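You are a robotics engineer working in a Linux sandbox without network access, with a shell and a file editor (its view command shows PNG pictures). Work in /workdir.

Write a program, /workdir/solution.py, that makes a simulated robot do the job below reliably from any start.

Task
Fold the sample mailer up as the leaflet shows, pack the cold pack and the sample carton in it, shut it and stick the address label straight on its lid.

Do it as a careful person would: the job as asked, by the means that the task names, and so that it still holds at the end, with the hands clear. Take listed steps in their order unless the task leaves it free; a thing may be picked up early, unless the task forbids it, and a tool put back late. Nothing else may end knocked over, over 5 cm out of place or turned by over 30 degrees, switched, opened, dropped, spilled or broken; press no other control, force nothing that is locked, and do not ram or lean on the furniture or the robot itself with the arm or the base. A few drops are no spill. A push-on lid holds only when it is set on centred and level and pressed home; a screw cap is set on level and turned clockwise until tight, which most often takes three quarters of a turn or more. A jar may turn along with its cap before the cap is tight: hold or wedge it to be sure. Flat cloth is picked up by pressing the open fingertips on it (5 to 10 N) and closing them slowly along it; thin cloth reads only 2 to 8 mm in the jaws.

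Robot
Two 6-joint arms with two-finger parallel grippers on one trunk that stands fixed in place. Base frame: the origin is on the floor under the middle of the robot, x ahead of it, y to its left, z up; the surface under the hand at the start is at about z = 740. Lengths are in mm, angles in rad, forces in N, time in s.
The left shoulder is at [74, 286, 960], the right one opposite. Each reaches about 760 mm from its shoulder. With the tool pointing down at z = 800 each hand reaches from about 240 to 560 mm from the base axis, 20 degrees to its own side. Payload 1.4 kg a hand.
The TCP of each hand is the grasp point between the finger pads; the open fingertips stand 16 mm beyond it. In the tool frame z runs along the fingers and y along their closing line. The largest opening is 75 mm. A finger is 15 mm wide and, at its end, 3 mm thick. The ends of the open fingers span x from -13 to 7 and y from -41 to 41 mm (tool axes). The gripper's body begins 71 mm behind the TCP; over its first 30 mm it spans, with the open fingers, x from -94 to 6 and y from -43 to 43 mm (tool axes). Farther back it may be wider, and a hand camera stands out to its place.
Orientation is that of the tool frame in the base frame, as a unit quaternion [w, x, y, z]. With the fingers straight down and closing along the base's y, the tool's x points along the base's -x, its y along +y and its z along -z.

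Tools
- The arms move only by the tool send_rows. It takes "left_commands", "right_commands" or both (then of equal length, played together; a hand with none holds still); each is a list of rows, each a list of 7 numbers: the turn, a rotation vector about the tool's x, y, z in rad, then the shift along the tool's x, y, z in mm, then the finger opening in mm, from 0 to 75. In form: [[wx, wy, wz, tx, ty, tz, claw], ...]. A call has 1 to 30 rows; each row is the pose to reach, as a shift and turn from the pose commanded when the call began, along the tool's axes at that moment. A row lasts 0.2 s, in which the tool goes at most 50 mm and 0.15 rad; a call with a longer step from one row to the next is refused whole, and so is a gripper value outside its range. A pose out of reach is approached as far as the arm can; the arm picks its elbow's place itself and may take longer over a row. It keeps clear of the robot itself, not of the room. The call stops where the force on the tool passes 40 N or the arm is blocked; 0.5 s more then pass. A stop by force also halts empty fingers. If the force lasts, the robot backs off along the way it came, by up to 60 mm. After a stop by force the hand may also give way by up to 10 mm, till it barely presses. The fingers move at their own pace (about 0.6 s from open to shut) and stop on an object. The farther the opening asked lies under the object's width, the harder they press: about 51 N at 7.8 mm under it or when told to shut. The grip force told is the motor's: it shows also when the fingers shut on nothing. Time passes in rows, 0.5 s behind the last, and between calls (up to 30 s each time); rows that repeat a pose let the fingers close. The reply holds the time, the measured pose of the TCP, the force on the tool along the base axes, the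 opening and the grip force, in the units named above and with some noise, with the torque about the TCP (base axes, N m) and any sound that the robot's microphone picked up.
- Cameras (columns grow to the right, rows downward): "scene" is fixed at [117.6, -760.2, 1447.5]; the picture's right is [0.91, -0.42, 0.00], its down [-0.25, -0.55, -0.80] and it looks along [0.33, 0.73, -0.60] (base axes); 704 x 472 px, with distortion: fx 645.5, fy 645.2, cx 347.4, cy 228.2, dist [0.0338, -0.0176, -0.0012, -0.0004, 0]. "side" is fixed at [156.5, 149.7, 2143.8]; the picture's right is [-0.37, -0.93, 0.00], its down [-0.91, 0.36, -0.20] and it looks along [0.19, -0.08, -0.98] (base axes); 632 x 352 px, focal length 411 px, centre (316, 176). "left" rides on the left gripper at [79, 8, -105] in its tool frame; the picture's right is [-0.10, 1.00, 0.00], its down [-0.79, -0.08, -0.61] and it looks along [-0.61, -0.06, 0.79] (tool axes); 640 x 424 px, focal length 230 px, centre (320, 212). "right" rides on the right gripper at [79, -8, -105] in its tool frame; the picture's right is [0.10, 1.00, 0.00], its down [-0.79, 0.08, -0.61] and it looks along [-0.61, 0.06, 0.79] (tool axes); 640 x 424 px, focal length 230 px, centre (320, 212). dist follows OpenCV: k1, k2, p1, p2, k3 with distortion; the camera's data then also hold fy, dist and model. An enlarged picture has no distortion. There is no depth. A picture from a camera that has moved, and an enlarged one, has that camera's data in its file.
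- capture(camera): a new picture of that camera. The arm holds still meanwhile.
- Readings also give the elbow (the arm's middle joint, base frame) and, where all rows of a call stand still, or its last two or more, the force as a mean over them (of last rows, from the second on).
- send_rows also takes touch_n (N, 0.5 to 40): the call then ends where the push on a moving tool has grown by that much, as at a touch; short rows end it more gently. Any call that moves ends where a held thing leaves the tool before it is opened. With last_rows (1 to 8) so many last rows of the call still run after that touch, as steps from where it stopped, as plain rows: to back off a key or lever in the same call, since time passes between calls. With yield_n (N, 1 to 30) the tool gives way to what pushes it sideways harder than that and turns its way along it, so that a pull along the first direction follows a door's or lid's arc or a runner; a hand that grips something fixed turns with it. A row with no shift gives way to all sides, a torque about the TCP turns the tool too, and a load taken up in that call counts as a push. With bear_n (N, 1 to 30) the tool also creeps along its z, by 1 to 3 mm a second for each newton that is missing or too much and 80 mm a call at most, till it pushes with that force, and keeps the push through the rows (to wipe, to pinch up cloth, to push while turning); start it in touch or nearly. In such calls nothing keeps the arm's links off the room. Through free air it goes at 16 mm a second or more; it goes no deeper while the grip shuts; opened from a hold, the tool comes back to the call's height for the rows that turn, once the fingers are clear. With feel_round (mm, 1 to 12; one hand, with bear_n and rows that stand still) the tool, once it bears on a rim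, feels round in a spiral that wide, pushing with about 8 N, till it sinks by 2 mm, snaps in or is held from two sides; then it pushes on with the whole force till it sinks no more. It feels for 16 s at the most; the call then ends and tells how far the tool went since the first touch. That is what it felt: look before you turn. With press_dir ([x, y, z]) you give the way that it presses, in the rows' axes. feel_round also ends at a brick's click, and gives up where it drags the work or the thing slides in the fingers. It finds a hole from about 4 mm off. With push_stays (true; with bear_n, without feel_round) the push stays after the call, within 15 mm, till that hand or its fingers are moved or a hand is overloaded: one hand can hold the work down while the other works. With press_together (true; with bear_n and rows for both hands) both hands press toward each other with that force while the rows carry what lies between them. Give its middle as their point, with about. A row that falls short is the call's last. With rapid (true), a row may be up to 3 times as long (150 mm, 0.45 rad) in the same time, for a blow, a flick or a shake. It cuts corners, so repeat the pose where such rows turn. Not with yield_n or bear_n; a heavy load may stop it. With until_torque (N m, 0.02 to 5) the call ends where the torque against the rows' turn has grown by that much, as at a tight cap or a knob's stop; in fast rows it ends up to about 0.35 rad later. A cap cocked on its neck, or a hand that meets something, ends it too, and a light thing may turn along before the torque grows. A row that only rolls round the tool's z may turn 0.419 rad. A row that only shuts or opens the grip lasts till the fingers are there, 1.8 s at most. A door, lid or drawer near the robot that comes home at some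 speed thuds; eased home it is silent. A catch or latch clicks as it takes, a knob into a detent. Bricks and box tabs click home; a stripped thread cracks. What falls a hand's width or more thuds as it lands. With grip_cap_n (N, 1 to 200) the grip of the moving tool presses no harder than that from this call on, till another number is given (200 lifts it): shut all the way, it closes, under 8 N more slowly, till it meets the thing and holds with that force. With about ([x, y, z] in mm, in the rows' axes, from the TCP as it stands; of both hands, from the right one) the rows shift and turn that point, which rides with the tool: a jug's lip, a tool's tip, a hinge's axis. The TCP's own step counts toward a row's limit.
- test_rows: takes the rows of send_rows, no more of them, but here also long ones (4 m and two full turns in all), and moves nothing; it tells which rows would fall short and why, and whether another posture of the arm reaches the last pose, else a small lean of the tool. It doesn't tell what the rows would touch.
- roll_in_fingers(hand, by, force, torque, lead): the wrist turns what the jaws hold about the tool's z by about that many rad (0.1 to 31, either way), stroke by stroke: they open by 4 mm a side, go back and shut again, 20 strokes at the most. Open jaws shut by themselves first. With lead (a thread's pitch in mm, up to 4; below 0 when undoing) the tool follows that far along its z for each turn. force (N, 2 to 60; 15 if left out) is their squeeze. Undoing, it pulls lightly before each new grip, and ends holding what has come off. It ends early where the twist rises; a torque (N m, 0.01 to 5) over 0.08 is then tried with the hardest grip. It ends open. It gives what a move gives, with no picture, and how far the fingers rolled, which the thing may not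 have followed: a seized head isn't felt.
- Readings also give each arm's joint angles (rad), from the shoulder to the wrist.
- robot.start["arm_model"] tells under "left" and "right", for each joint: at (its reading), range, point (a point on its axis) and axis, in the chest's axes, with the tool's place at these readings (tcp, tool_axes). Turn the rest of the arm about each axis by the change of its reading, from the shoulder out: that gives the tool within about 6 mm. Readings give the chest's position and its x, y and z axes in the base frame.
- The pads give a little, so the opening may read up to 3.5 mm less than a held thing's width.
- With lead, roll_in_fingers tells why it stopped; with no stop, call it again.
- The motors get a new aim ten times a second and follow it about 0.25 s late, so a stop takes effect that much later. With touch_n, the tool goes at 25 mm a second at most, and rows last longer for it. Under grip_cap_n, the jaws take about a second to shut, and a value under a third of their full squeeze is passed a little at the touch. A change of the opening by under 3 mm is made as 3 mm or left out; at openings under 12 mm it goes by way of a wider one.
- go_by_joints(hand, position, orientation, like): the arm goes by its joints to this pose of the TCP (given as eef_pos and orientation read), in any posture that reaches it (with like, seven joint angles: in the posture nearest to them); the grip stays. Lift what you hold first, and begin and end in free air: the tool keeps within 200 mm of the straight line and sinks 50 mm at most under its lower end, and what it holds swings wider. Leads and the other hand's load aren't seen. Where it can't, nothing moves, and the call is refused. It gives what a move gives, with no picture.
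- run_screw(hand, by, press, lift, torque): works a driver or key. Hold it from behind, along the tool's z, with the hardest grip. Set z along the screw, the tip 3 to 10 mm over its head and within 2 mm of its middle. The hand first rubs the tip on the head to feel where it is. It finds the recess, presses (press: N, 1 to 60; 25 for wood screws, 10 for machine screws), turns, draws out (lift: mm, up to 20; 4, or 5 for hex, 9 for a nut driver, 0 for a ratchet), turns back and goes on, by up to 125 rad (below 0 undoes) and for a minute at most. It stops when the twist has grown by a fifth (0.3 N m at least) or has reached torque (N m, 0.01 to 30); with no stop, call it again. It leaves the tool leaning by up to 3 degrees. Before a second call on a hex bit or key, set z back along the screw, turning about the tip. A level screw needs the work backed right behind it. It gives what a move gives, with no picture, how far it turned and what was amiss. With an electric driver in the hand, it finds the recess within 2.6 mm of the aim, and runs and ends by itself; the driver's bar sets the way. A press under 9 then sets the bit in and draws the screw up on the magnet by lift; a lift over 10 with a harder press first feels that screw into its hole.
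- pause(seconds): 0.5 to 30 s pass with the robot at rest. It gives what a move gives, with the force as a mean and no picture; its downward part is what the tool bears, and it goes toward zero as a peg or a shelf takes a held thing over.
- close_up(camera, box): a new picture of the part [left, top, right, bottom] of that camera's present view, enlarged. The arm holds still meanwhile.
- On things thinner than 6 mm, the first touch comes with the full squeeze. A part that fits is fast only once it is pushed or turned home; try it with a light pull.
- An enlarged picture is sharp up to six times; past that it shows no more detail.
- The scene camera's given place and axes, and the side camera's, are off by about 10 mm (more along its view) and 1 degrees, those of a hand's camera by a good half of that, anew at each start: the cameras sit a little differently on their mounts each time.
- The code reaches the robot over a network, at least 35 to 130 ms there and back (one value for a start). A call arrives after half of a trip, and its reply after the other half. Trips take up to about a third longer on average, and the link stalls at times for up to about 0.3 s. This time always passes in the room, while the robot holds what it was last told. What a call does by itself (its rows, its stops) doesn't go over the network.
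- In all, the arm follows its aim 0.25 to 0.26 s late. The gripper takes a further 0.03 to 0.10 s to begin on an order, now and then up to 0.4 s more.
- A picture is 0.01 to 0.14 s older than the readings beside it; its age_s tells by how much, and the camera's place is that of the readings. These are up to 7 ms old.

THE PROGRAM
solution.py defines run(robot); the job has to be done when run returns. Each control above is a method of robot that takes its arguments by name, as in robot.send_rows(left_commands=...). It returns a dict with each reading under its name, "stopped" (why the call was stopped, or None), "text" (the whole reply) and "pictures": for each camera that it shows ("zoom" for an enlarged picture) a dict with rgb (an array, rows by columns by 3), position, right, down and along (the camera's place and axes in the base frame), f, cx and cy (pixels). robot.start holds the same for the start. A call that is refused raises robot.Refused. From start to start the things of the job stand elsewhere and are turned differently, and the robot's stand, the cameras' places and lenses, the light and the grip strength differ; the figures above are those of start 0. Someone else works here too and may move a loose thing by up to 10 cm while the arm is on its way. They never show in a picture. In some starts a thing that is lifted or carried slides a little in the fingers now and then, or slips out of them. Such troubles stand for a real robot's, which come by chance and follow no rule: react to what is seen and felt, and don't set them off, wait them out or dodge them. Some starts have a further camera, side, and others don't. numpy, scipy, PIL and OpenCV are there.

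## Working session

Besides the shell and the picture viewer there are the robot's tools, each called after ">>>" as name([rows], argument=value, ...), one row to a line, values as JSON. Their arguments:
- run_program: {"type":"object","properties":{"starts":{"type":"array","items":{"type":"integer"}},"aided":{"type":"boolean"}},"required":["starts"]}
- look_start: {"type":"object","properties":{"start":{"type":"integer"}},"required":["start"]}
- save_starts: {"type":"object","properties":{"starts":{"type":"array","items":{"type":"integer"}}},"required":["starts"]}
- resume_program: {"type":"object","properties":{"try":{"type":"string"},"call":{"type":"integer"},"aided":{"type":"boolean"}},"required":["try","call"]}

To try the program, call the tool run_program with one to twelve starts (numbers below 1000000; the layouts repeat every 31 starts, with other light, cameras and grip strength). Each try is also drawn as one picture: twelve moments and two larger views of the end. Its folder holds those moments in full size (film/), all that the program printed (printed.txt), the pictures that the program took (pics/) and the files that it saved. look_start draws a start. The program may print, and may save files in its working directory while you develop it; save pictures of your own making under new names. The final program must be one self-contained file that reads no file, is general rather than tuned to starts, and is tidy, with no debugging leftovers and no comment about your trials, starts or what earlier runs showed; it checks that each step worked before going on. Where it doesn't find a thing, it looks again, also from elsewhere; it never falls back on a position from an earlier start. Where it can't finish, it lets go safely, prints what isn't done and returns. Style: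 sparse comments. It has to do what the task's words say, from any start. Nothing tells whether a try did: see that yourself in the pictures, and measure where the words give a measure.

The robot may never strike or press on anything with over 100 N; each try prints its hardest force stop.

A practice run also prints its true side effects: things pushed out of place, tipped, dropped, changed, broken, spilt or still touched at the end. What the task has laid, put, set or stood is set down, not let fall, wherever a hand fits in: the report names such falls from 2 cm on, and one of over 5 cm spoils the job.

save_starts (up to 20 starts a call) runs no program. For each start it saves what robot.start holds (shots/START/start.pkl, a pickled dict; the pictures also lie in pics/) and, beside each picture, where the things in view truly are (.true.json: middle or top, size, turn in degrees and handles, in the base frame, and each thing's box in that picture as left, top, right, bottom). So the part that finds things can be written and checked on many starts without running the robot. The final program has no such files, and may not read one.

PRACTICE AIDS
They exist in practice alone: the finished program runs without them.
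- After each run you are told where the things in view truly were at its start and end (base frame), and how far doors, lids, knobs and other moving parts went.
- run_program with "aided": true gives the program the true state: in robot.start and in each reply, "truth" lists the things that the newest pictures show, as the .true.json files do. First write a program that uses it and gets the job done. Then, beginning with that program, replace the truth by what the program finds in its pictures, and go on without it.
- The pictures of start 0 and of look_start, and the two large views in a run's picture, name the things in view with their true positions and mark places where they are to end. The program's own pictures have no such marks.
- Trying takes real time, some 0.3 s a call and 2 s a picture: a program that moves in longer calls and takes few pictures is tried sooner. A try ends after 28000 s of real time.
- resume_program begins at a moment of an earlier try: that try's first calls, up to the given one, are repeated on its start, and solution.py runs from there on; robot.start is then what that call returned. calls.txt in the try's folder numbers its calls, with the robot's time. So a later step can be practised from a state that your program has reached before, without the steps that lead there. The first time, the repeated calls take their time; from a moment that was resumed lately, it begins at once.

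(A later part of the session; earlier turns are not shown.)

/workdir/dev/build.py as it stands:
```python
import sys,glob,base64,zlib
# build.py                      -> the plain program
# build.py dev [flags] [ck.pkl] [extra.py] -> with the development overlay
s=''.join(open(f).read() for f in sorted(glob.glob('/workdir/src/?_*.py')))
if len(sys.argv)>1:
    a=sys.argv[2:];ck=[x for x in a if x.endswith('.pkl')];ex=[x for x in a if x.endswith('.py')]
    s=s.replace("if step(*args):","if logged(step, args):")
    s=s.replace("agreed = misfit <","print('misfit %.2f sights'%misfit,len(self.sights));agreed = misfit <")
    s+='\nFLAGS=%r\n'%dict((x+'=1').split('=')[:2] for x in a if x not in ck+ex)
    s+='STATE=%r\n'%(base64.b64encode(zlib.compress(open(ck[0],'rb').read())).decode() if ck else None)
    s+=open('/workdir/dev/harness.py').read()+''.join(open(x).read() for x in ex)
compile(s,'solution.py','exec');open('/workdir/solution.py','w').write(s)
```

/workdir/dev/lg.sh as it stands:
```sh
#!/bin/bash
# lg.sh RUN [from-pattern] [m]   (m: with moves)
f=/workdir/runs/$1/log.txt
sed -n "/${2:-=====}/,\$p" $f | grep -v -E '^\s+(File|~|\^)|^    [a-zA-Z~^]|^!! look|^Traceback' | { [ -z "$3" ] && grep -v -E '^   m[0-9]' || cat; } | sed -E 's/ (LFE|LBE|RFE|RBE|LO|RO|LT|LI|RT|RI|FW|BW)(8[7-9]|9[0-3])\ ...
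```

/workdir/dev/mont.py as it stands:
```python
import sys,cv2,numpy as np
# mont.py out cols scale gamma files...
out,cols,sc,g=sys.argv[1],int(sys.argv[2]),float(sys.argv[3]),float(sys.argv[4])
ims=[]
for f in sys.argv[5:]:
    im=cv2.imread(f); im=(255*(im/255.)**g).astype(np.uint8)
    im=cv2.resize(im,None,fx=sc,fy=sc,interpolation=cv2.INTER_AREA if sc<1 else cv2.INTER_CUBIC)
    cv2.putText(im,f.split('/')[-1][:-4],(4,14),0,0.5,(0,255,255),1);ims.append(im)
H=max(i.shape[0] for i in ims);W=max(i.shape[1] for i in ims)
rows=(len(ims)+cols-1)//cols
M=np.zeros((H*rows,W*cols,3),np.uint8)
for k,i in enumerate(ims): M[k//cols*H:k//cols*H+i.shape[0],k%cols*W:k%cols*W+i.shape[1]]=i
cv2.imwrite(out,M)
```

```bash
cd /workdir; cat src/b_arm.py src/g_bench.py src/m_run.py
```

```text
# ---------------------------------------------------------------- motion

FLEX = np.radians([0, 0.05, 0.1, 0.38, 0.6, 0])
LASH = np.radians([0.175, 0.11, 0.03, 0.095, 0.125, 0.12])


class Arm:
    """One arm: its calibration, and commands that lead the joints by their friction."""

    def __init__(self, hand):
        self.hand = hand
        self.offsets = np.zeros(6)
        self.base = np.eye(4)
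        self.mount = camera_mount(hand)
        self.friction, self.trim = np.ones(6), np.zeros(6)
        self.bias = vec(0, -4, 2, 0, 0, 0) / 1000
        self.sense = np.zeros(6)
        self.claw, self.astray = 75.0, False
        self.q = self.aim = self.command = self.goal = None
        self.force = np.zeros(3)
        self.gap = 75.0

    def band(self, q):
        return self.friction * vec(7, 3 + 2.2 * abs(gravity(self.hand, q)[1]), 13, 15, 14.5, 15.5) / 1000 + self.trim

    def error(self, q, sense):
        return self.offsets + FLEX * gravity(self.hand, q) - LASH * sense

    def true(self, q=None):
        q = self.q if q is None else q
        return self.base @ forward(self.hand, q + self.error(q, self.sense))

    def solids(self, q=None, gap=None):
        """Boxes round the fingers, the gripper, its camera and the links."""
        q, half = self.q if q is None else q, (gap or self.gap) / 2
        T, frames = self.true(q), [self.base @ F for F in links(self.hand, q + self.error(q, self.sense))[0]]
        fingers = [solid(T, (back, s * (half - 1), -far), (8, s * (half + thick), -near)) for s in (-1, 1)
                   for back, thick, near, far in ((-18, 8, -1, 18), (-40, 14, 18, 42), (-80, 22, 42, 87))]
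        return fingers + [
            solid(T, (-94, -52, -125), (6, 52, -80)), solid(T, (-80, -36, -230), (-8, 36, -125)),
            solid(T, (6, -22, -138), (96, 22, -108)), solid(frames[3], (230, -38, 220), (325, 38, 360)),
            solid(frames[2], (-20, -38, 240), (290, 38, 360)), solid(frames[1], (-25, -45, -40), (65, 45, 290))]

    def solve(self, T):
        q = posture(self.hand, inv(self.base) @ T)
        return q - self.error(q, 0)

    def lead(self, T, force):
        """The joint command that brings the tip to T and makes it push with the force."""
        q = self.solve(T)
        step = q + LASH * self.sense - self.aim
        self.sense = np.where(step * self.sense < -0.0015, -self.sense, np.where(self.sense == 0, np.sign(step), self.sense))
        q = q + LASH * self.sense
        self.aim = np.where((q - self.aim) * self.sense > 0, q, self.aim)
        self.goal, self.force = T, force
        push = jacobian(self.hand, q) @ force / STIFFNESS
        return np.clip(q + self.band(q) * self.sense + self.bias + push, LOW + 0.005, HIGH - 0.005)

    def learn(self, travel):
        """Refines the friction of the joints that have just run freely."""
        lag = self.command - self.q
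        wrong = lag - self.band(self.q) * self.sense - self.bias
        ran = (travel * self.sense > 0.02) & (abs(wrong) < 0.02)
        self.friction += np.where(ran, 0.15 * wrong * self.sense * self.friction / self.band(self.q), 0)
        self.bias += np.where(ran, 0.15 * wrong, 0)


class Rig:
    """Both arms and the cameras."""

    def __init__(self, robot):
        self.robot = robot
        self.arms = {hand: Arm(hand) for hand in HANDS}
        self.mounts = {name: np.eye(4) for name in robot.start["pictures"] if name not in HANDS}
        self.gains = {name: grey_gains(picture["rgb"]) for name, picture in robot.start["pictures"].items()}
        self.heard = ""
        self.take(robot.start)
        for hand, arm in self.arms.items():
            arm.aim = arm.command = arm.q
            arm.goal = arm.true()
        self.lenses = {name: View(picture, name, self) for name, picture in robot.start["pictures"].items()}

    def take(self, reply):
        self.reply = reply
        self.heard += "".join(row for row in reply["text"].splitlines() if row.startswith("heard"))
        for hand, arm in self.arms.items():
            arm.q = np.delete(reply[hand + "_joint angles"], 2)
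            arm.gap = reply[hand + "_finger_gap"]

    def tip(self, hand):
        return self.arms[hand].true()

    def shortfall(self, hand):
        """The force that would still be needed to bring the tip to its goal."""
        arm = self.arms[hand]
        J = jacobian(hand, arm.q)
        give = 1000 * J.T @ (J / STIFFNESS[:, None])
        return np.linalg.solve(give + 1.5 * np.eye(3), (arm.goal - arm.true())[:3, 3])

    def jump(self, hand, T):
        """Goes by the joints; this also tells the commanded pose anew."""
        arm = self.arms[hand]
        q = arm.solve(T)
        tcp = forward(hand, q) @ inv(TIP)
        self.take(self.robot.go_by_joints(
            hand=hand, position=tcp[:3, 3].tolist(), like=np.insert(q, 2, 0).tolist(),
            orientation=np.roll(Rotation.from_matrix(tcp[:3, :3]).as_quat(), 1).tolist()))
        arm.command, arm.aim, arm.goal, arm.force = q, arm.q, T, np.zeros(3)
        arm.sense, arm.astray = np.sign(q - arm.q), False

    def send(self, commands, **options):
        """Plays joint commands, each with an opening, as rows of both hands together."""
        count = max(len(c) for c in commands.values())
        last = {hand: (self.arms[hand].command, self.arms[hand].claw) for hand in commands}
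        steps = []
        for i in range(count):
            now = {hand: c[min(i, len(c) - 1)] for hand, c in commands.items()}
            spans = [apart(forward(h, last[h][0]) @ inv(TIP), forward(h, now[h][0]) @ inv(TIP)) for h in now]
            n = int(max(max(d / 46, a / 0.138) for d, a in spans)) + 1
            for k in range(1, n + 1):
                steps.append({h: (last[h][0] + (now[h][0] - last[h][0]) * k / n, now[h][1]) for h in now})
            last = now
        for i in range(0, len(steps), 30):
            chunk, rows = steps[i:i + 30], {}
            for hand in commands:
                origin = TIP @ inv(forward(hand, self.arms[hand].command))
                moves = [(origin @ forward(hand, s[hand][0]) @ inv(TIP), s[hand][1]) for s in chunk]
                rows[hand + "_commands"] = [[*rotvec(D[:3, :3]).tolist(), *D[:3, 3].tolist(), float(c)] for D, c in moves]
            self.take(self.robot.send_rows(**rows, **options))
            for hand in commands:
                self.arms[hand].command, self.arms[hand].claw = chunk[-1][hand]
            if self.reply["stopped"]:
                return self.recover(steps[i:])
            short = [self.arms[hand] for hand in commands if f"{hand} hand out of reach" in self.reply["text"]]
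            for arm in short:
                arm.command, arm.aim, arm.goal, arm.astray = arm.q + arm.band(arm.q) * arm.sense + arm.bias, arm.q, arm.true(), True
            if short:
                return False
        return True

    def recover(self, steps):
        """After a stop both arms are told where they are. The steps go on if only a thing has left the fingers."""
        slip = re.search(r"row (\d+).*left the tool", self.reply["stopped"])
        rest = steps[min(int(slip[1]), len(steps) - 1):] if slip else [{}]
        commands = {hand: [step.get(hand, (arm.command, arm.claw)) for step in rest] for hand, arm in self.arms.items()}
        for hand, arm in self.arms.items():
            arm.command, arm.astray = arm.q, True
            if not slip and hand in steps[0]:
                arm.aim, arm.goal = arm.q, arm.true()
        return bool(slip) and self.send(commands)

    def follow(self, hand, legs, free=False, brace=None, **options):
        """Moves the hand through legs made by to(); the hand named as brace pushes back."""
        arm, rows, pushes = self.arms[hand], [], []
        arm.aim, claw = arm.q if free else arm.aim, arm.claw
        for T, step, force, opening, hold in legs:
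            T = arm.goal if T is None else T
            claw, begin = claw if opening is None else opening, arm.force
            poses = line(arm.goal, T, step, min(0.11, 0.02 + 0.006 * step)) if step else swing(hand, arm.goal, T)
            poses = poses if len(poses) > 1 or np.linalg.norm(force - begin) < 4 else poses * 2
            for i, P in enumerate(poses):
                rows.append((arm.lead(P, begin + (force - begin) * (i + 1) / len(poses)), claw))
                pushes.append(arm.force)
            rows += rows[-1:] * hold
            pushes += pushes[-1:] * hold
        commands = {hand: rows}
        if brace:
            holder = self.arms[brace]
            commands[brace] = [(holder.lead(holder.goal, vec(*(-0.55 * push[:2]), holder.force[2])), holder.claw) for push in pushes]
        done = self.send(commands, **options)
        if done and free:
            arm.learn(rows[-1][0] - rows[max(0, len(rows) - 4)][0])
        return done

    def settle(self, hand, within=1.0):
        """Takes out what is left of the error in free air, with each joint's friction as it shows right here."""
        arm = self.arms[hand]
        for _ in range(3):
            if np.linalg.norm(arm.true()[:3, 3] - arm.goal[:3, 3]) < within:
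                break
            band = arm.band(arm.q) - arm.trim
            arm.trim = np.clip((arm.command - arm.q - arm.bias) * arm.sense - band, -0.45 * band, 0.6 * band)
            arm.aim = arm.q
            self.send({hand: [(arm.lead(arm.goal, arm.force), arm.claw)] * 2})

    def wait(self, seconds):
        self.take(self.robot.pause(seconds=seconds))

    def look(self, camera):
        return View(self.robot.capture(camera=camera)["pictures"][camera], camera, self)

    def zoom(self, camera, points):
        """An enlarged picture that takes in the points, or None where the camera does not face them."""
        lens = self.lenses[camera]
        place = self.tip(camera) @ self.arms[camera].mount if camera in HANDS else self.mounts[camera] @ lens.told
        X = tf(inv(place), points)
        uv, size = lens.pixels(X), vec(*lens.size)
        if np.mean((X[:, 2] > 20) & lens.inside(uv)) < 0.2:
            return None
        low, high = np.clip(uv.min(0), 0, size), np.clip(uv.max(0), 0, size)
        half = size * np.clip(((high - low) / size).max(), 0.2, 1) / 2
        middle = np.clip((low + high) / 2, half, size - half)
        box = np.r_[middle - half, middle + half].round().astype(int).tolist()
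        return View(self.robot.close_up(camera=camera, box=box)["pictures"]["zoom"], camera, self)


def to(T=None, step=30, force=(0, 0, 0), claw=None, hold=0):
    """A leg of a path: its end, mm a row (0: by the joints), the push at its end, the opening, rows of rest."""
    return T, step, vec(*force), claw, hold



# ---------------------------------------------------------------- working on the mailer

# N mm a degree that the creases take while they spring.
STIFF = {"front": 5.5, "back": 5.5, "lid": 4.7, "tuck": 4.4, "ear": 1.7, "outer": 3.5, "top": 3.5, "inner": 3.5, "wing": 3.2}
FINGER = np.array([(x, s * (3 + 0.2 * d), -d) for d in range(0, 50, 2) for s in (-1, 1) for x in (7, 0, -8 - 0.2 * d)], float)


def insisting(failure, tries=3):
    """Makes a step that tells whether it has worked be repeated until it has."""
    def wrap_step(step):
        @functools.wraps(step)
        def repeated(*args):
            for _ in range(tries):
                with contextlib.suppress(Miss):
                    if step(*args):
                        return
            raise Trouble(failure)
        return repeated
    return wrap_step


def other(hand):
    return HANDS[hand == "left"]


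def hinged(y, angle):
    return about((0, y, 0), rx(angle))


def against(panel, angles, x, y, *attitude):
    """The pose in which the shut fingers touch the panel's outer face at this place."""
    T = tool(spot(panel, angles, x, y, 0), *attitude)
    F = frame(panel, angles)
    points, outline = tf(inv(F) @ T, FINGER), PANELS[panel][3].astype(np.float32)
    depth = max([z for x, y, z in points if cv2.pointPolygonTest(outline, (x, y), False) >= 0], default=0)
    return shift(*(-depth * F[:3, 2])) @ T


class Bench:
    """Moves given in the mailer's frame for the left hand; the right hand makes their mirror image."""

    def __init__(self, robot):
        self.rig, self.room = Rig(robot), Room()
        self.M, self.angles = None, dict.fromkeys(CREASES, 0.0)
        self.survey, self.things = Survey(self.rig), {}
        self.stages, self.sites, self.swept, self.stage = None, None, None, 0
        self.watching, self.pull, self.fetching = set(), 2.0, False

    def moment(self, crease, angle):
        """What it takes to bend a crease this far from where it rests."""
        return STIFF[crease.split()[-1]] * max(0, min(angle - self.angles[crease], 0.443 * angle + 5))

    def bent(self, crease, angle):
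        """Notes the set that a crease keeps after being bent this far."""
        self.angles[crease] = max(self.angles[crease], 0.557 * (angle - 9))

    def axes(self, hand):
        return self.M[:3, :3] * (SIDE[hand], 1, 1)

    def place(self, hand, T):
        return self.M @ for_hand(hand, T)

    def tip(self, hand):
        return for_hand(hand, inv(self.M) @ self.rig.tip(hand))

    def goal(self, hand):
        return for_hand(hand, inv(self.M) @ self.rig.arms[hand].goal)

    def gap(self, hand):
        return self.rig.arms[hand].gap

    def pinches(self, hand):
        """Whether the shut fingers have card between them."""
        return self.rig.arms[hand].claw == 0 and 1 < self.gap(hand) < 12

    def do(self, hand, legs, free=False, braced=False, **options):
        """Follows legs; when braced, the other hand pushes back as it holds the mailer."""
        legs = [(None if T is None else self.place(hand, T), step, self.axes(hand) @ force, claw, hold)
                for T, step, force, claw, hold in legs]
        return self.rig.follow(hand, legs, free, other(hand) if braced else None, **options)

    def solids(self, hand, but=None):
        """All that this hand has to keep clear of."""
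        return [TABLETOP] + self.room.solids(but) + mailer_solids(self.M, self.angles) + self.rig.arms[other(hand)].solids()

    def carry(self, hand, T, load=None, claw=None):
        """Takes the hand through free air to a pose given in the base frame; tells whether it has got there."""
        arm, idle, self.watching = self.rig.arms[hand], self.watching - {hand}, set()
        for watcher in idle:
            self.travel(watcher, park(watcher))
        if arm.astray:
            with contextlib.suppress(self.rig.robot.Refused):
                self.rig.jump(hand, arm.goal)
        arm.trim, gap = np.zeros(6), round(max(arm.gap, claw or 0))
        way = plan_way(hand, arm.goal, T, self.solids(hand), gap, load)
        done = self.rig.follow(hand, [to(P, 0, claw=claw) for P in way] + [to()], free=True)
        if abs(arm.command - arm.q).max() > 0.07:
            arm.goal, arm.astray, done = arm.true(), True, False
        return done

    def travel(self, hand, T, claw=None):
        there = max(apart(T, self.rig.arms[hand].goal)) < 0.01 and claw in (None, self.rig.arms[hand].claw)
        if not (there or self.carry(hand, T, claw=claw) or self.carry(hand, T, claw=claw)):
            raise Trouble(f"the {hand} hand was stopped on its way")

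    def held(self):
        return any(arm.force.any() or self.pinches(hand) for hand, arm in self.rig.arms.items())

    def lies_still(self):
        """Whether the cameras, as they now stand, show the mailer where it was."""
        M, _, share = fit_mailer(self.pictures(35), self.M, self.angles, ())
        distance, turn = apart(M, self.M)
        return share > 0.52 and distance < 5 and turn < 0.045

    def approach(self, hand, claw, start, *legs):
        """Travels to a pose in the mailer's frame, makes sure that the mailer is still there, and goes on in free air."""
        for last in (False, True):
            if not self.held():
                fetch(self, 35)
            self.travel(hand, self.place(hand, start), claw)
            if last or self.held() or self.lies_still():
                break
            self.look([hand])
        if not self.do(hand, legs, free=True) or apart(self.tip(hand), self.goal(hand))[0] > 12:
            self.do(hand, [to(leg[0], 12) for leg in legs[-2::-1] if leg[0] is not None] + [to(start, 15)])
            self.look([hand])
            raise Miss(f"something is in the {hand} hand's way")

    def eased(self, hand):
        """Legs that take the push off."""
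        return [to(force=self.axes(hand).T @ self.rig.arms[hand].force * 0.4), to()]

    def hold(self, hand, T, force):
        """Sets the shut fingers down at T and bears on it; where they slip off, they come down farther in."""
        self.lift_off(hand)
        for _ in range(3):
            with contextlib.suppress(Miss):
                self.approach(hand, 0, raised(T, 45), to(raised(T, 12), 20, hold=1))
                self.rig.settle(hand, 2)
                borne = self.do(hand, [to(T, 4), to(force=-force / 2 * UP), to(force=-force * UP, hold=1)])
                sunk = T[2, 3] - self.tip(hand)[2, 3]
                if borne and sunk < 18:
                    return sunk
                self.do(hand, [to(self.tip(hand)), to(raised(self.tip(hand), sunk + 30), 12)])
                T = shift(2.5, 0, 0) @ T
        raise Trouble("the mailer could not be held down")

    def lift_off(self, hand, height=30):
        if self.rig.arms[hand].force.any():
            self.do(hand, self.eased(hand) + [to(raised(self.goal(hand), height), 12)])

    def let_go(self, hand, claw=30, distance=75):
        self.do(hand, self.eased(hand) + [to(claw=claw, hold=3), to(backed(self.goal(hand), distance), 12)], grip_cap_n=200)

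    def sweep(self, hand, stages, step=5):
        """Follows stages of (pose, panel axes, push in those axes), adding what the push falls short."""
        extra = np.zeros(3)
        for stage in stages:
            self.do(hand, [to(T, step, R @ (push + extra)) for T, R, push in stage], braced=True)
            _, R, push = stage[-1]
            short = R.T @ self.axes(hand).T @ self.rig.shortfall(hand)
            extra = np.clip(extra + 0.8 * short, (-2, -2, -0.6 * push[2]), (2, 2, 2 + 0.6 * push[2]))

    def next_stage(self):
        self.stage += 1

    def off_site(self, within):
        distance, turn = apart(self.M, self.sites[self.stage])
        return max(distance, 180 * turn) > within

    def shove(self, hand, press=12):
        """Takes the mailer to its site with the hand that grips it; tells whether the hand still has it."""
        site = self.sites[self.stage]
        for _ in range(2):
            if self.off_site(9) and self.pinches(hand):
                self.travel(other(hand), park(other(hand)))
                grip = pose(self.goal(hand)[:3, :3], self.tip(hand)[:3, 3])
                there = for_hand(hand, inv(self.M) @ site @ for_hand(hand, grip))
                self.do(hand, self.eased(hand) + [to(raised(grip, 5), 3), to(raised(there, 5), 7, hold=1)])
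                self.M = site if self.pinches(hand) else between(self.M, site, 0.5)
                if self.pinches(hand):
                    self.rig.settle(hand, 2)
                    self.do(hand, [to(grip, 3, hold=1), to(force=-press * UP, hold=1)])
                    self.look([other(hand)])
        return self.pinches(hand)

    def move_on(self, hand, take, press=12):
        """Brings the mailer to the site of the next stage. Where it slips from the hand, it is taken anew."""
        self.next_stage()
        for _ in range(3):
            if self.shove(hand, press):
                return self.do(hand, [to(force=-press * UP, hold=1)])
            self.let_go(hand, 38)
            self.look(HANDS, "front")
            take(self, hand)
        raise Trouble("the mailer slips from the fingers")

    def lookout(self, hand, headings=(15, 30, 0, 45)):
        """Takes the hand to where its camera sees the mailer from the side and above."""
        options = [(0.1, park(hand))]
        for k, heading in enumerate(headings):
            for back, height in ((105, 215), (140, 200), (70, 250), (200, 190)):
                T = self.place(hand, shift(0, 20, 0) @ pose(rz(heading)) @ tool((-back, 0, height), 0, 22))
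                options.append((ease(hand, [T], self.solids(hand), hull(60)) - k / 30 - abs(back - 105) / 700, T))
        T, watching, self.watching = best(options)[1], self.watching, set()
        if apart(T, self.rig.arms[hand].goal)[0] > 30:
            self.carry(hand, T, claw=60)
        self.watching = watching | {hand}

    def pictures(self, room, loose=()):
        shapes = [mailer_points(self.M, angles) for angles in (self.angles, {**self.angles, **{c: 0 for c in loose if c == "lid"}})]
        points = np.vstack([np.vstack(shapes) + d for d in room * np.vstack([np.eye(3), -np.eye(3)[:2]])])
        return [view for view in (self.rig.zoom(name, points) for name in (*HANDS, *self.rig.mounts)) if view]

    def look(self, hands, *loose):
        """Finds the mailer's place and angles anew; the hands named are free to go and look.

        With no hand free, unclear pictures leave all as it was expected.
        """
        for far, headings in ((False, (15, 30, 0, 45)), (True, (15, 30, 0, 45)), (True, (60, 75, 45))):
            for hand in hands:
                self.lookout(hand, headings)
            M, angles, share = fit_mailer(self.pictures(130 if far else 35, loose), self.M, self.angles, loose, far)
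            if share > 0.52:
                self.M, self.angles = M, angles
            if share > 0.52 or not hands:
                return
        raise Trouble("the mailer does not lie as expected")


class StandIn:
    """A rig that moves nothing, on which all goes well, and which notes the poses asked of it."""

    def __init__(self):
        self.arms, self.poses, self.heard = {hand: Arm(hand) for hand in HANDS}, [], ""
        for hand, arm in self.arms.items():
            arm.goal = park(hand)

    def follow(self, hand, legs, *_, **__):
        arm = self.arms[hand]
        for T, _, force, claw, _ in legs:
            arm.goal, arm.claw = arm.goal if T is None else T, arm.claw if claw is None else claw
            arm.force, arm.gap, self.heard = force, max(arm.claw, CARD), "click"
            if not any(h == hand and max(apart(P, arm.goal) * vec(1, 100)) < 14 for h, P, _ in self.poses):
                self.poses.append((hand, arm.goal, round(arm.claw)))
        return True

    def tip(self, hand):
        return self.arms[hand].goal

    def shortfall(self, hand):
        return np.zeros(3)

    def settle(self, *_):
        pass

    def wait(self, _):
        pass


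class Rehearsal(Bench):
    """Goes through the folding without the robot, to learn the poses of each stage and the room that it takes."""

    def __init__(self, steps):
        self.rig, self.M, self.angles, self.stage = StandIn(), np.eye(4), dict.fromkeys(CREASES, 0.0), 0
        self.stages, self.fetching = [(self.rig.poses, mailer_points(self.M, self.angles))], False
        for step in steps:
            step(self)

    def next_stage(self):
        self.rig.poses = [(hand, arm.goal, round(arm.claw)) for hand, arm in self.rig.arms.items() if arm.force.any()]
        self.stages.append((self.rig.poses, mailer_points(self.M, self.angles)))

    def off_site(self, _):
        return False

    def shove(self, *_):
        return True

    def lies_still(self):
        return True

    def travel(self, hand, T, claw=None):
        self.rig.follow(hand, [to(T, claw=claw)])

    def lookout(self, *_):
        pass

    def look(self, *_):
        pass


# ---------------------------------------------------------------- the job

STEPS = [
    ("finding the things", survey_room),
    ("choosing where to work", choose_sites),
    ("laying the blank out", place_blank),
    ("raising the front and back walls", raise_walls),
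    ("folding the ears in", fold_ears),
    ("rolling the side walls in", roll_sides),
    ("packing", pack_goods),
    ("folding the lid's flaps", fold_flaps),
    ("shutting the lid", shut_lid),
    ("sticking the label on", stick_label),
]


def withdraw(b):
    """Lets go of what the hands hold and takes them clear."""
    if b.rig.arms["left"].claw == 0 and b.gap("left") > 40:
        put_down(b)
    for hand in HANDS:
        if b.rig.arms[hand].force.any() or b.pinches(hand):
            b.let_go(hand, 40, 60)
    for hand in HANDS:
        b.travel(hand, park(hand), 75)


def run(robot):
    b, todo = Bench(robot), list(STEPS)
    try:
        while todo:
            todo[0][1](b)
            todo.pop(0)
    except (Trouble, robot.Refused) as trouble:
        print(f"Stopped: {trouble}. Not done: {'; '.join(name for name, _ in todo)}.")
    try:
        withdraw(b)
    except (Trouble, robot.Refused) as trouble:
        print(f"The hands are not parked: {trouble}.")
```

```bash
cd /workdir; for s in 71 73 74 80 83 88 62 64 65 66 68 72; do echo "--- $s"; dev/lg.sh 103_start$s "===== 9" | grep -E "peel_label|fit_held|^ label|sight.*label_on|turn_mailer|\[" | grep -v "settle" | sed -E 's/^ label [0-9]+ //; s/^> //' | cut -c1-80 | paste -sd'|' | cut -c1-700; done
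```

```text
--- 71
turn_mailer 621|peel_label 621 left 115 -90 6|[233.7 162.8 77. ] -47.8 tilt 3|[229.1 151.3 113. ] -46.8 tilt 13| fit_held 642 (0.3 3.7 1.6) true (-0.7 3.2 3.3) tilt 25|[19.2 5.5 77. ] 1.2 tilt 24|[19.1 4.6 76. ] 3.2 tilt 25|[22.1 4.1 72. ] 3.2 tilt 15|[21.1 4.3 74. ] 2.2 tilt 20| [660] lay_label ['left hand out of reach, approached as far as the arm can: row|[20. 3.4 76. ] 2.2 tilt 26|[23.1 4. 64. ] 3.2 tilt 2| [665] lay_label ['left hand out of reach, approached as far as the arm can: row| [667] lay_label ['left hand out of reach, approached as far as the arm can: row| [670] withdraw ['left hand out of reach, approached as far as the arm can: row | [672] withdraw ['left hand out of reach, a
--- 73
turn_mailer 777| look 790 turn_mailer share 0.90 moved (3.2 2.4 -3.9) err (0.2 0.0 0.1) | LID91 |turn_mailer 793|peel_label 793 right 115 -90 3|[337.9 22.4 76. ] 13.4 tilt 3|[344.4 9. 116. ] 14.4 tilt 10| fit_held 809 (0.3 2.3 2.6) true (1.6 1.4 4.9) tilt 25|[17.2 0. 75. ] -0.6 tilt 23|[16.2 0.3 73. ] -0.6 tilt 22|[17.3 -3.1 67. ] 0.4 tilt 4|[17.3 -3.1 67. ] 0.4 tilt 3|[17. -4.1 65. ] 0.4 tilt 0|[17. -4.1 64. ] 0.4 tilt 2| sight 836 label_on_lid address label (411 94 -74.2) true (411 91 -73.7) z804 ti| sight 864 label_on_lid address label (411 94 -74.2) true (411 91 -73.7) z804 ti
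--- 74
turn_mailer 604|peel_label 604 left 70 -90 3|[311.3 109.8 76. ] -34.7 tilt 0|[301.8 100.2 113. ] -35.7 tilt 5| fit_held 623 (-0.1 2.0 -0.5) true (0.1 2.1 -0.8) tilt 30|[15.9 2.6 77. ] 0.3 tilt 30|[14.8 1.7 76. ] 0.3 tilt 30|[16.8 1.6 79. ] -6.7 tilt 25|[16.8 1.6 79. ] -6.7 tilt 25|[16.7 -1.4 75. ] -1.7 tilt 24|[14.7 -0.3 64. ] -2.7 tilt 3| sight 649 label_on_lid address label (386 91 -89.8) true (388 91 -90.0) z804 ti| sight 676 label_on_lid address label (387 92 -90.2) true (388 91 -90.0) z804 ti
--- 80
turn_mailer 596|peel_label 596 left 25 90 12|[206. 150.3 79. ] -7.1 tilt 4|[194.7 141.3 110. ] -9.1 tilt 20| fit_held 613 (4.5 1.1 -1.0) true (2.2 -0.8 0.4) tilt 33|[17.3 -1.4 85. ] 1.9 tilt 28|[16.4 -2.5 85. ] 1.9 tilt 32|[13.1 1.2 76. ] 0.9 tilt 26|[13.1 1.2 76. ] 0.9 tilt 27|[10.4 -3. 64. ] 4.9 tilt 2|[10.4 -3. 64. ] 4.9 tilt 2| sight 638 label_on_lid address label (355 59 -89.7) true (355 62 -89.5) z804 ti| sight 666 label_on_lid address label (354 62 -90.0) true (355 62 -89.5) z804 ti
--- 83
turn_mailer 723|peel_label 723 left 25 90 6|[352.4 -44.6 78. ] -50.6 tilt 3|[338.9 -36.9 120. ] -50.6 tilt 14| fit_held 743 (0.7 3.0 -1.3) true (-0.5 2.7 -0.5) tilt 33|[18.1 1.3 84. ] 1.4 tilt 27|[18.1 1.3 84. ] 1.4 tilt 41|[12.1 1.9 71. ] 0.4 tilt 12|[12.1 1.9 71. ] 0.4 tilt 13|[12.3 2.8 69. ] 0.4 tilt 11|[11.4 3.1 64. ] -0.6 tilt 2| sight 770 label_on_lid address label (409 126 -75.2) true (409 126 -75.9) z804 | sight 800 label_on_lid address label (409 126 -75.2) true (409 126 -75.9) z804 
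--- 88
turn_mailer 732|peel_label 732 right 120 -90 9|[471. -96. 77.] -17.7 tilt 0|[477.9 -110.9 116. ] -16.7 tilt 15| fit_held 747 (1.9 1.1 -0.8) true (4.2 1.7 2.1) tilt 25|[18.7 3.1 75. ] 0.3 tilt 24|[19.7 2.8 74. ] -0.7 tilt 24|[18. 0.1 74. ] 3.3 tilt 2|[18. 0.1 73. ] 3.3 tilt 2|[20. -0.3 66. ] 3.3 tilt 2|[20. -0.3 64. ] 3.3 tilt 2| sight 773 label_on_lid address label (436 80 -74.6) true (437 77 -74.3) z804 ti| sight 800 label_on_lid address label (437 80 -74.6) true (437 77 -74.3) z804 ti
--- 62
turn_mailer 622|peel_label 622 right 110 -90 6|[420.5 73. 77. ] 9.8 tilt 0|[429.3 60.2 125. ] 10.8 tilt 5| fit_held 637 (-0.2 0.7 0.4) true (2.6 1.9 -0.5) tilt 24|[16.2 0.6 75. ] -0.2 tilt 24|[15.2 0.8 74. ] -0.2 tilt 24|[13.1 0.2 76. ] 6.8 tilt 28|[13.1 0.2 76. ] 6.8 tilt 28|[12.7 -1.8 77. ] 1.8 tilt 27|[15.8 -1.3 64. ] 2.8 tilt 2| sight 660 label_on_lid address label (390 67 -76.6) true (390 64 -77.0) z804 ti| sight 692 label_on_lid address label (389 67 -76.7) true (390 64 -77.0) z804 ti
--- 64
turn_mailer 635|peel_label 635 right 90 -90 9|[434.4 -114.5 78. ] 19.6 tilt 1|[438.5 -127.5 128. ] 20.6 tilt 9| fit_held 654 (-0.7 -2.3 0.5) true (2.1 -2.2 0.3) tilt 24|[17.8 4.9 81. ] -0.4 tilt 23|[18.4 3.6 74. ] 0.6 tilt 24|[16.2 3.3 80. ] 4.6 tilt 30|[15.9 2.4 80. ] 3.6 tilt 29|[17.5 0.8 74. ] 1.6 tilt 20|[18.7 1.4 64. ] 1.6 tilt 2| sight 679 label_on_lid address label (440 105 -69.8) true (440 103 -70.3) z804 | sight 703 label_on_lid address label (441 105 -70.0) true (440 103 -70.3) z804 
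--- 65
turn_mailer 684|peel_label 684 left 55 -90 3|[448. -81.1 76. ] -43.3 tilt 0|[431.2 -81.7 113. ] -43.3 tilt 10| fit_held 705 (-2.7 4.1 -2.1) true (-4.1 5.3 -4.7) tilt 37|[12.9 3.4 78. ] -0.3 tilt 36|[12.9 3.4 78. ] 0.7 tilt 35|[10.2 1.1 71. ] -7.3 tilt 16|[10.2 1.1 70. ] -7.3 tilt 14|[10.2 1.1 72. ] -7.3 tilt 18|[9.2 1.3 64. ] -8.3 tilt 2| sight 733 label_on_lid address label (400 91 -81.6) true (400 91 -82.2) z804 ti| sight 762 label_on_lid address label (401 91 -82.0) true (401 91 -82.2) z804 ti
--- 66
turn_mailer 663|peel_label 663 right 95 -90 3|[527.8 112.3 76. ] 17.2 tilt 0|[538.3 98.7 125. ] 17.2 tilt 3| fit_held 681 (3.7 -4.1 -0.2) true (7.1 -3.2 0.1) tilt 24|[20. 4.5 74. ] 0.2 tilt 24|[20.3 5.4 74. ] 0.2 tilt 23|[20.7 3.2 68. ] 2.2 tilt 8|[20.4 2.3 68. ] 2.2 tilt 8|[22.3 1.7 65. ] 5.2 tilt 1|[22.3 1.7 64. ] 5.2 tilt 2| sight 704 label_on_lid address label (403 65 -68.1) true (406 62 -68.0) z804 ti| sight 732 label_on_lid address label (403 66 -68.0) true (406 62 -68.0) z804 ti
--- 68
turn_mailer 597|peel_label 597 right 145 -90 3|[392.4 175.6 76. ] -17.5 tilt 0|[404.9 166.9 117. ] -17.5 tilt 12| fit_held 616 (0.6 7.8 -0.3) true (0.7 7.3 0.2) tilt 27|[13.2 1.6 83. ] -0.5 tilt 25|[13.2 1.6 83. ] -1.5 tilt 35|[14.3 2.4 74. ] 0.5 tilt 2|[14.3 2.4 74. ] 0.5 tilt 2|[18.5 2.6 65. ] 0.5 tilt 2|[18.5 2.6 65. ] 0.5 tilt 2| sight 638 label_on_lid address label (390 55 -78.4) true (389 53 -77.9) z805 ti| sight 661 label_on_lid address label (388 56 -78.4) true (389 53 -77.9) z804 ti
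--- 72
turn_mailer 683|peel_label 683 right 155 -90 9|[469.1 5.4 78. ] -49.3 tilt 3|[474.2 -9. 114. ] -48.3 tilt 17| fit_held 702 (-0.6 -1.9 0.2) true (-1.0 0.1 -0.4) tilt 23|[13.5 4.5 78. ] -0.3 tilt 19|[13.5 4.5 78. ] -1.3 tilt 30|[14.7 5.3 71. ] -0.3 tilt 8|[14.7 5.3 71. ] -0.3 tilt 8|[15.6 5.1 66. ] -0.3 tilt 5|[15.6 5.1 64. ] -0.3 tilt 2| sight 723 label_on_lid address label (388 53 -77.5) true (390 51 -77.8) z804 ti| sight 746 label_on_lid address label (388 53 -77.5) true (390 51 -77.8) z804 ti
```

```bash
cd /workdir; /usr/bin/env python dev/mont.py tmp/m1.png 3 0.8 1 runs/103_start65/l710.jpg runs/103_start65/l717.jpg runs/103_start65/l719.jpg runs/103_start65/l721.jpg runs/103_start65/l723.jpg runs/103_start65/l725.jpg; cat src/f_way.py; grep -n "def tool" -A14 src/a_geom.py; grep -n "def hull" -A14 src/*.py
```

```text
# ---------------------------------------------------------------- ways through free air

def solid(T, low, high):
    """A box between two corners in the frame T: the inverse of its middle's pose, and its half sizes."""
    low, high = vec(*low), vec(*high)
    return inv(T @ shift(*(low + high) / 2)), abs(high - low) / 2


BEAM = solid(np.eye(4), (-75, -436, 805), (170, 436, 865))
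TRUNK = [(BEAM[0], BEAM[1] + 11)] + [solid(shift(*shoulder(hand)), (-62, -62, -100), (62, 62, 50)) for hand in HANDS]
TABLETOP = solid(np.eye(4), (0, -900, 600), (1200, 900, TABLE))


def mailer_solids(M, angles):
    panels = [solid(M @ frame(name, angles), (*outline.min(0), 0), (*outline.max(0), CARD)) for name, (*_, outline) in PANELS.items()]
    return panels + [solid(M, (-88, -59, 0), (88, 59, 63))] if angles["lid"] > 80 else panels


def body(hand, q, points):
    """Points of the tip frame, and some on the wrist and forearm, in the base frame."""
    frames = links(hand, q)[0]
    wrist = [(x, y, z) for x in (230, 325) for y in (-38, 38) for z in (220, 290, 360)]
    forearm = [(x, y, z) for x in range(50, 250, 45) for y in (-35, 35) for z in (290, 360)]
    return np.vstack([tf(frames[-1] @ pose(DOWN, (221, 0, 67.7)), points), tf(frames[3], wrist), tf(frames[2], forearm)])


def distances(points, solids):
    """For each cloud of points, its least distance from the boxes, negative inside."""
    least = np.full(points.shape[:-2], np.inf)
    for F, half in solids:
        d = abs(tf(F, points)) - half
        least = np.minimum(least, (np.linalg.norm(np.maximum(d, 0), axis=-1) + np.minimum(d.max(-1), 0)).min(-1))
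    return least


def ease(hand, poses, solids, points):
    """1 where the joints, the arm and these points of the hand have ample room in all poses, under 0 where they have none."""
    joints = (min(margin(hand, T) for T in poses) - 0.05) / 0.3
    if joints < 0:
        return joints
    return min(1, joints, distances(np.array([body(hand, inverse(hand, T), points) for T in poses]), solids).min() / 25)


def cheapest_way(hand, A, B, vias, clearance):
    """The postures on the best way from A over the vias to B, and what its tight spots cost."""
    nodes = np.array([posture(hand, A), posture(hand, B)] + [inverse(hand, T) for T in vias if margin(hand, T) > 0.08])
    room = clearance(nodes)
    kept = np.r_[0, 1, 2 + np.flatnonzero(room[2:] > min(20, room[:2].min() + 5))]
    nodes, room = nodes[kept], np.minimum(room[kept], 28)
    tips = np.array([forward(hand, q)[:3, 3] for q in nodes])
    length = np.maximum(np.linalg.norm(tips - tips[:, None], axis=-1), 250 * abs(nodes - nodes[:, None]).max(-1)) + 30
    tight = np.full(length.shape, np.nan)

    def tightness(i, j):
        count = int(length[i, j] / 18) + 2
        for s in np.linspace(0, 1, count)[count // 2 % 4::4], np.linspace(0, 1, count):
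            wanted = np.minimum(28, 0.15 * length[i, j] * np.minimum(s, 1 - s) + np.where(s < 0.5, room[i], room[j]) - 3)
            total = 3 * count * np.mean(np.maximum(0, wanted - clearance(nodes[i] + np.outer(s, nodes[j] - nodes[i]))) ** 2)
            if total > 4000:
                break
        return total

    while True:
        before = dijkstra(length + np.nan_to_num(tight), indices=0, return_predecessors=True)[1]
        way = [1]
        while way[0] != 0:
            way.insert(0, before[way[0]])
        fresh = [(i, j) for i, j in zip(way, way[1:]) if np.isnan(tight[i, j])]
        if not fresh:
            return nodes[way[1:]], tight[way[:-1], way[1:]].sum()
        i, j = fresh[0]
        tight[i, j] = tight[j, i] = tightness(i, j)


def plan_way(hand, A, B, solids, gap, load=None):
    """Poses to swing through from A to B that leave room to the solids, B the last."""
    points = hull(gap) if load is None else np.vstack([hull(gap), load])
    rng, nodes = np.random.default_rng(1), []
    near = [park(hand)] + [shift(dx, 0, dz) @ backed(T, back) for T in (A, B) for dx, dz, back in (
        (0, 0, 40), (0, 0, 90), (0, 40, 0), (0, 100, 0), (0, 180, 0), (-70, 40, 0), (0, 60, 60))]
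    for count, spread in ((60, 80), (90, 120)):
        vias = [shift(*rng.normal((-20, 60 * SIDE[hand], 70), spread)) @ between(A, B, rng.uniform()) for _ in range(count)]
        nodes, tight = cheapest_way(hand, A, B, near + vias + [forward(hand, q) for q in nodes[:-1]],
                                    lambda postures: distances(np.array([body(hand, q, points) for q in postures]), solids))
        if tight < 500:
            break
    return [forward(hand, q) for q in nodes]
src/e_box.py:65:def hull(gap, depth=0):
src/e_box.py-66-    """Points on the hand, in the tip frame, from that far behind the tip on."""
src/e_box.py-67-    points = [(x, s * (gap / 2 + thick), -d) for d in range(depth, 88, 8) for s in (-1, 1) for thick in (0, 3 + 0.2 * d)
src/e_box.py-68-              for x in np.linspace(7, -7 - d, 2 + d // 18)]
src/e_box.py-69-    points += [(x, y, z) for x in np.linspace(-94, 6, 5) for y in np.linspace(-52, 52, 5) for z in (-87, -117)]
src/e_box.py-70-    points += [(35 * np.cos(a) - 44, 35 * np.sin(a), z) for a in np.arange(8) * np.pi / 4 for z in range(-130, -231, -25)]
src/e_box.py-71-    points += [(x, 0, -125) for x in (20, 40)] + [(79 + x, y, z - 121) for x in (-16, 16) for y in (-20, 20) for z in (-16, 12)]
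src/e_box.py-72-    return np.array(points, float)
```

View /workdir/tmp/m1.png

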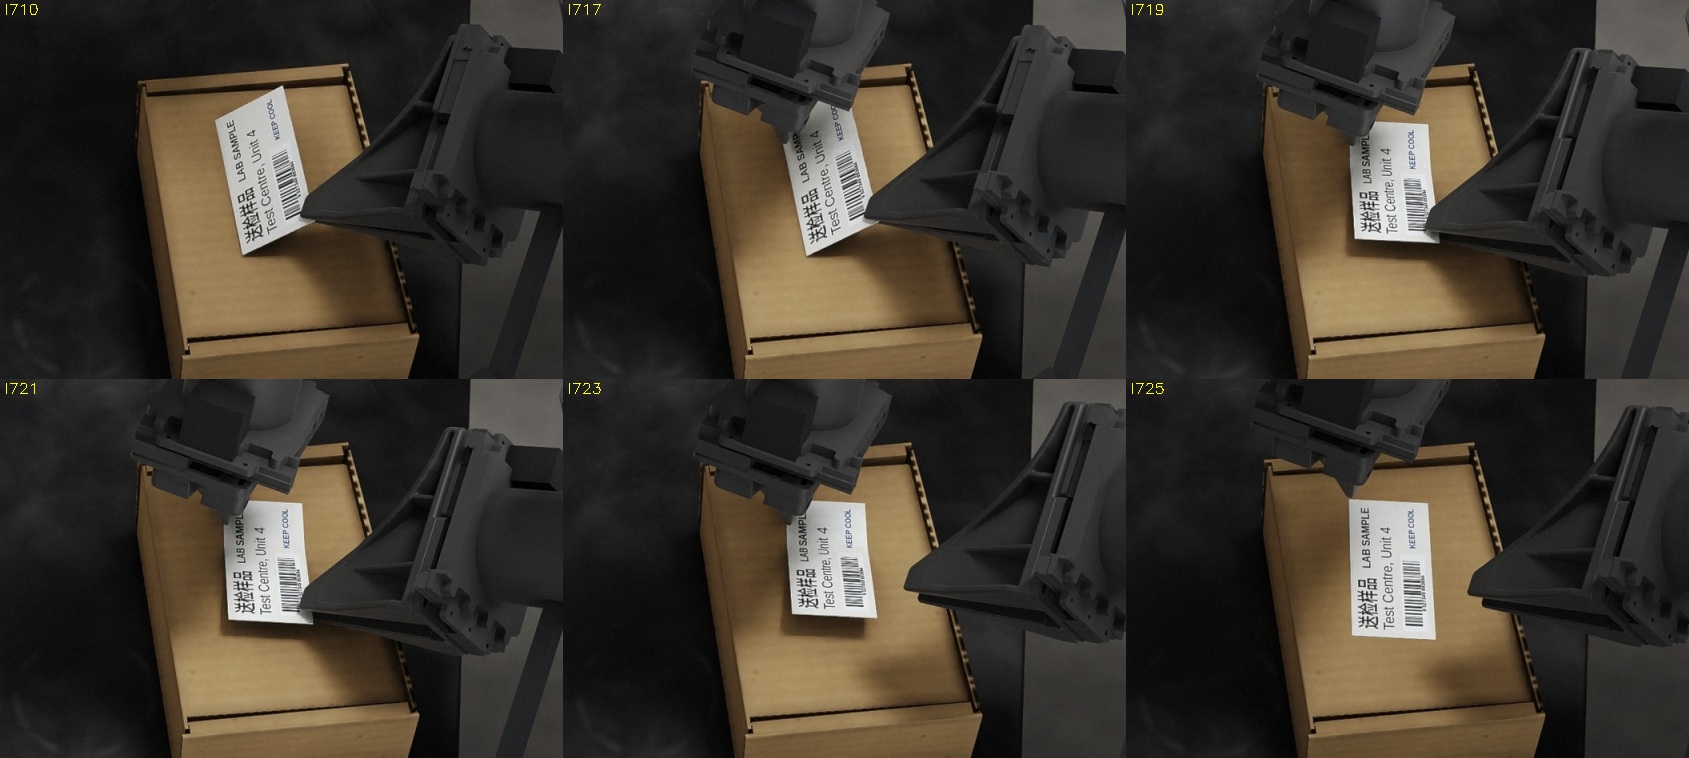

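```bash
cd /workdir; f=""; for s in 62 74 66 80; do f="$f $(ls runs/103_start$s/l[0-9]*.jpg | tail -5)"; done; python dev/mont.py tmp/m1.png 5 0.56 1 $f; for s in 62 74 66 80; do dev/lg.sh 103_start$s "===== 9" m | sed -E 's/ dq.*//' | sed -n '/fit_held/,/lookout/p' | cut -c1-90; done; grep -n "lab" -A12 dev/build.py | head -80; ls dev
```

```text
 fit_held 637 (-0.2 0.7 0.4) true (2.6 1.9 -0.5) tilt 24
 m638 lay_label r [-15 -8 96] lag [2 -1 -1] F [0 0 0] g0
 m639 settle 1 [-1.8 2.2 -1.4] [1.1 -0.5 -0.3]
 m640 lay_label r [-15 -8 79] lag [-2 2 -1] F [0 0 0] g0
 label 641 [16.2 0.6 75. ] -0.2 tilt 24
 m642 press_label l [-7 11 107] lag [2 2 3] F [0 0 0] g0
 m643 press_label l [-7 11 81] lag [-3 -2 -3] F [0 0 0] g0
 m644 settle 1 [-2. 2.2 -3.4] [-0.1 0.5 0.7]
 m645 press_label l [-7 11 72] lag [1 1 2] F [0 0 -4] g0
 label 646 [15.2 0.8 74. ] -0.2 tilt 24
 m647 lay_label r [-15 -8 76] lag [-1 1 1] F [0 0 0] g12
 label 648 [13.1 0.2 76. ] 6.8 tilt 28
 m649 lay_label l [-7 11 68] lag [3 2 4] F [0 0 -8] g0
 label 650 [13.1 0.2 76. ] 6.8 tilt 28
 m651 lay_label r [-44 -30 116] lag [-2 0 -3] F [0 0 0] g12
 label 652 [12.7 -1.8 77. ] 1.8 tilt 27
 m653 lay_label l [-7 11 98] lag [-1 -2 0] F [0 0 0] g0
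 label 654 [15.8 -1.3 64. ] 2.8 tilt 2
 m655 lay_label r [-513 -254 200] lag [-1 1 1] F [0 0 0] g12
 m656 lookout l [-101 -7 215] lag [0 2 -2] F [0 0 0] g60
 fit_held 623 (-0.1 2.0 -0.5) true (0.1 2.1 -0.8) tilt 30
 m624 lay_label l [15 -7 99] lag [2 0 1] F [0 0 0] g0
 m627 settle 3 [0.3 -2. 0.7] [-0.6 2.7 -0.5]
 m628 lay_label l [15 -7 82] lag [-2 0 0] F [0 0 0] g0
 label 629 [15.9 2.6 77. ] 0.3 tilt 30
 m630 press_label r [-41 17 108] lag [3 1 4] F [0 0 0] g0
 m631 press_label r [-41 17 82] lag [0 1 1] F [0 0 0] g0
 m631 settle 0 [0.9 0.4 1.3] [0.9 0.4 1.3]
 m632 press_label r [-41 17 73] lag [1 -1 4] F [0 -1 -4] g0
 label 633 [14.8 1.7 76. ] 0.3 tilt 30
 m634 lay_label l [15 -9 75] lag [1 1 2] F [0 0 0] g12
 label 635 [16.8 1.6 79. ] -6.7 tilt 25
 m636 lay_label r [-41 17 69] lag [2 -1 4] F [0 0 -8] g0
 label 637 [16.8 1.6 79. ] -6.7 tilt 25
 m638 lay_label l [-10 -34 115] lag [-2 -2 -3] F [0 0 0] g12
 label 639 [16.7 -1.4 75. ] -1.7 tilt 24
 m640 lay_label r [-41 17 99] lag [0 -2 -5] F [0 0 0] g0
 label 641 [14.7 -0.3 64. ] -2.7 tilt 3
 m643 lay_label l [-371 -140 200] lag [-2 1 0] F [0 0 0] g12
 m644 lookout r [-101 -7 215] lag [1 -2 -5] F [0 0 0] g60
 fit_held 681 (3.7 -4.1 -0.2) true (7.1 -3.2 0.1) tilt 24
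 m682 lay_label r [-11 -3 94] lag [-4 1 -1] F [0 0 0] g0
 m683 settle 1 [2.4 -3.4 -1.4] [0.8 -0.3 0.3]
 m684 lay_label r [-11 -3 77] lag [0 -1 -1] F [0 0 0] g0
 label 685 [20. 4.5 74. ] 0.2 tilt 24
 m686 press_label l [20 14 106] lag [2 1 2] F [0 0 0] g0
 m687 press_label l [20 14 80] lag [0 -3 -1] F [0 0 0] g0
 m688 settle 1 [-3.1 -0.6 -1.1] [0.3 -0.3 0.5]
 m689 press_label l [20 14 71] lag [0 0 0] F [0 0 -4] g0
 label 690 [20.3 5.4 74. ] 0.2 tilt 23
 m691 lay_label r [-11 -3 75] lag [2 1 4] F [0 0 0] g12
 label 692 [20.7 3.2 68. ] 2.2 tilt 8
 m693 lay_label l [20 14 67] lag [0 1 1] F [0 0 -8] g0
 label 694 [20.4 2.3 68. ] 2.2 tilt 8
 m695 lay_label r [5 -36 115] lag [0 0 -2] F [0 0 0] g12
 label 696 [22.3 1.7 65. ] 5.2 tilt 1
 m697 lay_label l [20 14 97] lag [-3 1 0] F [0 0 0] g0
 label 698 [22.3 1.7 64. ] 5.2 tilt 2
 m699 lay_label r [-480 -321 200] lag [0 2 -2] F [0 0 0] g12
 m700 lookout l [-101 -7 215] lag [0 -1 -2] F [0 0 0] g60
 fit_held 613 (4.5 1.1 -1.0) true (2.2 -0.8 0.4) tilt 33
 m614 lay_label l [-14 -19 117] lag [-2 0 0] F [0 0 0] g0
 m615 settle 1 [0.1 1.5 -0.2] [0.2 0.4 0.6]
 m616 lay_label l [-14 -19 100] lag [0 1 0] F [0 0 0] g0
 label 617 [17.3 -1.4 85. ] 1.9 tilt 28
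 m618 press_label r [-45 0 107] lag [3 0 4] F [0 0 0] g20
 m619 press_label r [-45 0 81] lag [0 -2 -1] F [0 0 0] g20
 m622 settle 3 [-1.5 0.5 -1.3] [3.2 1.8 2.9]
 m623 press_label r [-45 0 72] lag [5 6 7] F [0 0 -4] g20
 label 624 [16.4 -2.5 85. ] 1.9 tilt 32
 m625 lay_label l [-19 -19 76] lag [-1 -4 -4] F [0 0 0] g12
 label 626 [13.1 1.2 76. ] 0.9 tilt 26
 m627 lay_label r [-45 0 68] lag [6 6 4] F [0 0 -8] g20
 label 628 [13.1 1.2 76. ] 0.9 tilt 27
 m629 lay_label l [-54 -26 116] lag [0 -3 -2] F [0 0 0] g12
 label 630 [10.4 -3. 64. ] 4.9 tilt 2
 m631 lay_label r [-45 0 98] lag [-5 -4 -3] F [0 0 0] g20
 label 632 [10.4 -3. 64. ] 4.9 tilt 2
 m633 lay_label l [-387 -159 200] lag [-1 -1 0] F [0 0 0] g12
 m634 lookout r [-101 -7 215] lag [-3 1 -6] F [0 0 0] g60
beam.py
bot0.py
build.py
cal16.pkl
calfit.py
calfit2.py
chk.py
common.py
dry.py
e1.py
e10.py
e11.py
e12.py
e13.py
e14.py
e15.py
e16.py
e17.py
e18.py
e19.py
e2.py
e20.py
e21.py
e22.py
e23.py
e24.py
e25.py
e26.py
e27.py
e28.py
e29.py
e3.py
e30.py
e31.py
e32.py
e33.py
e34.py
e35.py
e36.py
e37.py
e38.py
e39.py
e4.py
e40.py
e41.py
e5.py
e6.py
e7.py
e8.py
e9.py
ed.py
fr.py
harness.py
harness_old.py
kin.py
kin0.py
lay.py
ld.py
lg.sh
lib0.py
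lk.py
mont.py
opt.py
outline.py
pc.py
pinch.py
rect.py
rooms.py
t_choose.py
t_find.py
t_fit.py
t_foot.py
t_fr.py
t_items.py
t_lab.py
t_lay.py
t_limit.py
t_map.py
t_over.py
t_pose.py
t_push.py
t_rect.py
t_self.py
t_sight.py
t_sites.py
t_tab.py
t_things.py
t_way.py
tri.py
vis0.py
x1.py
x2.py
```

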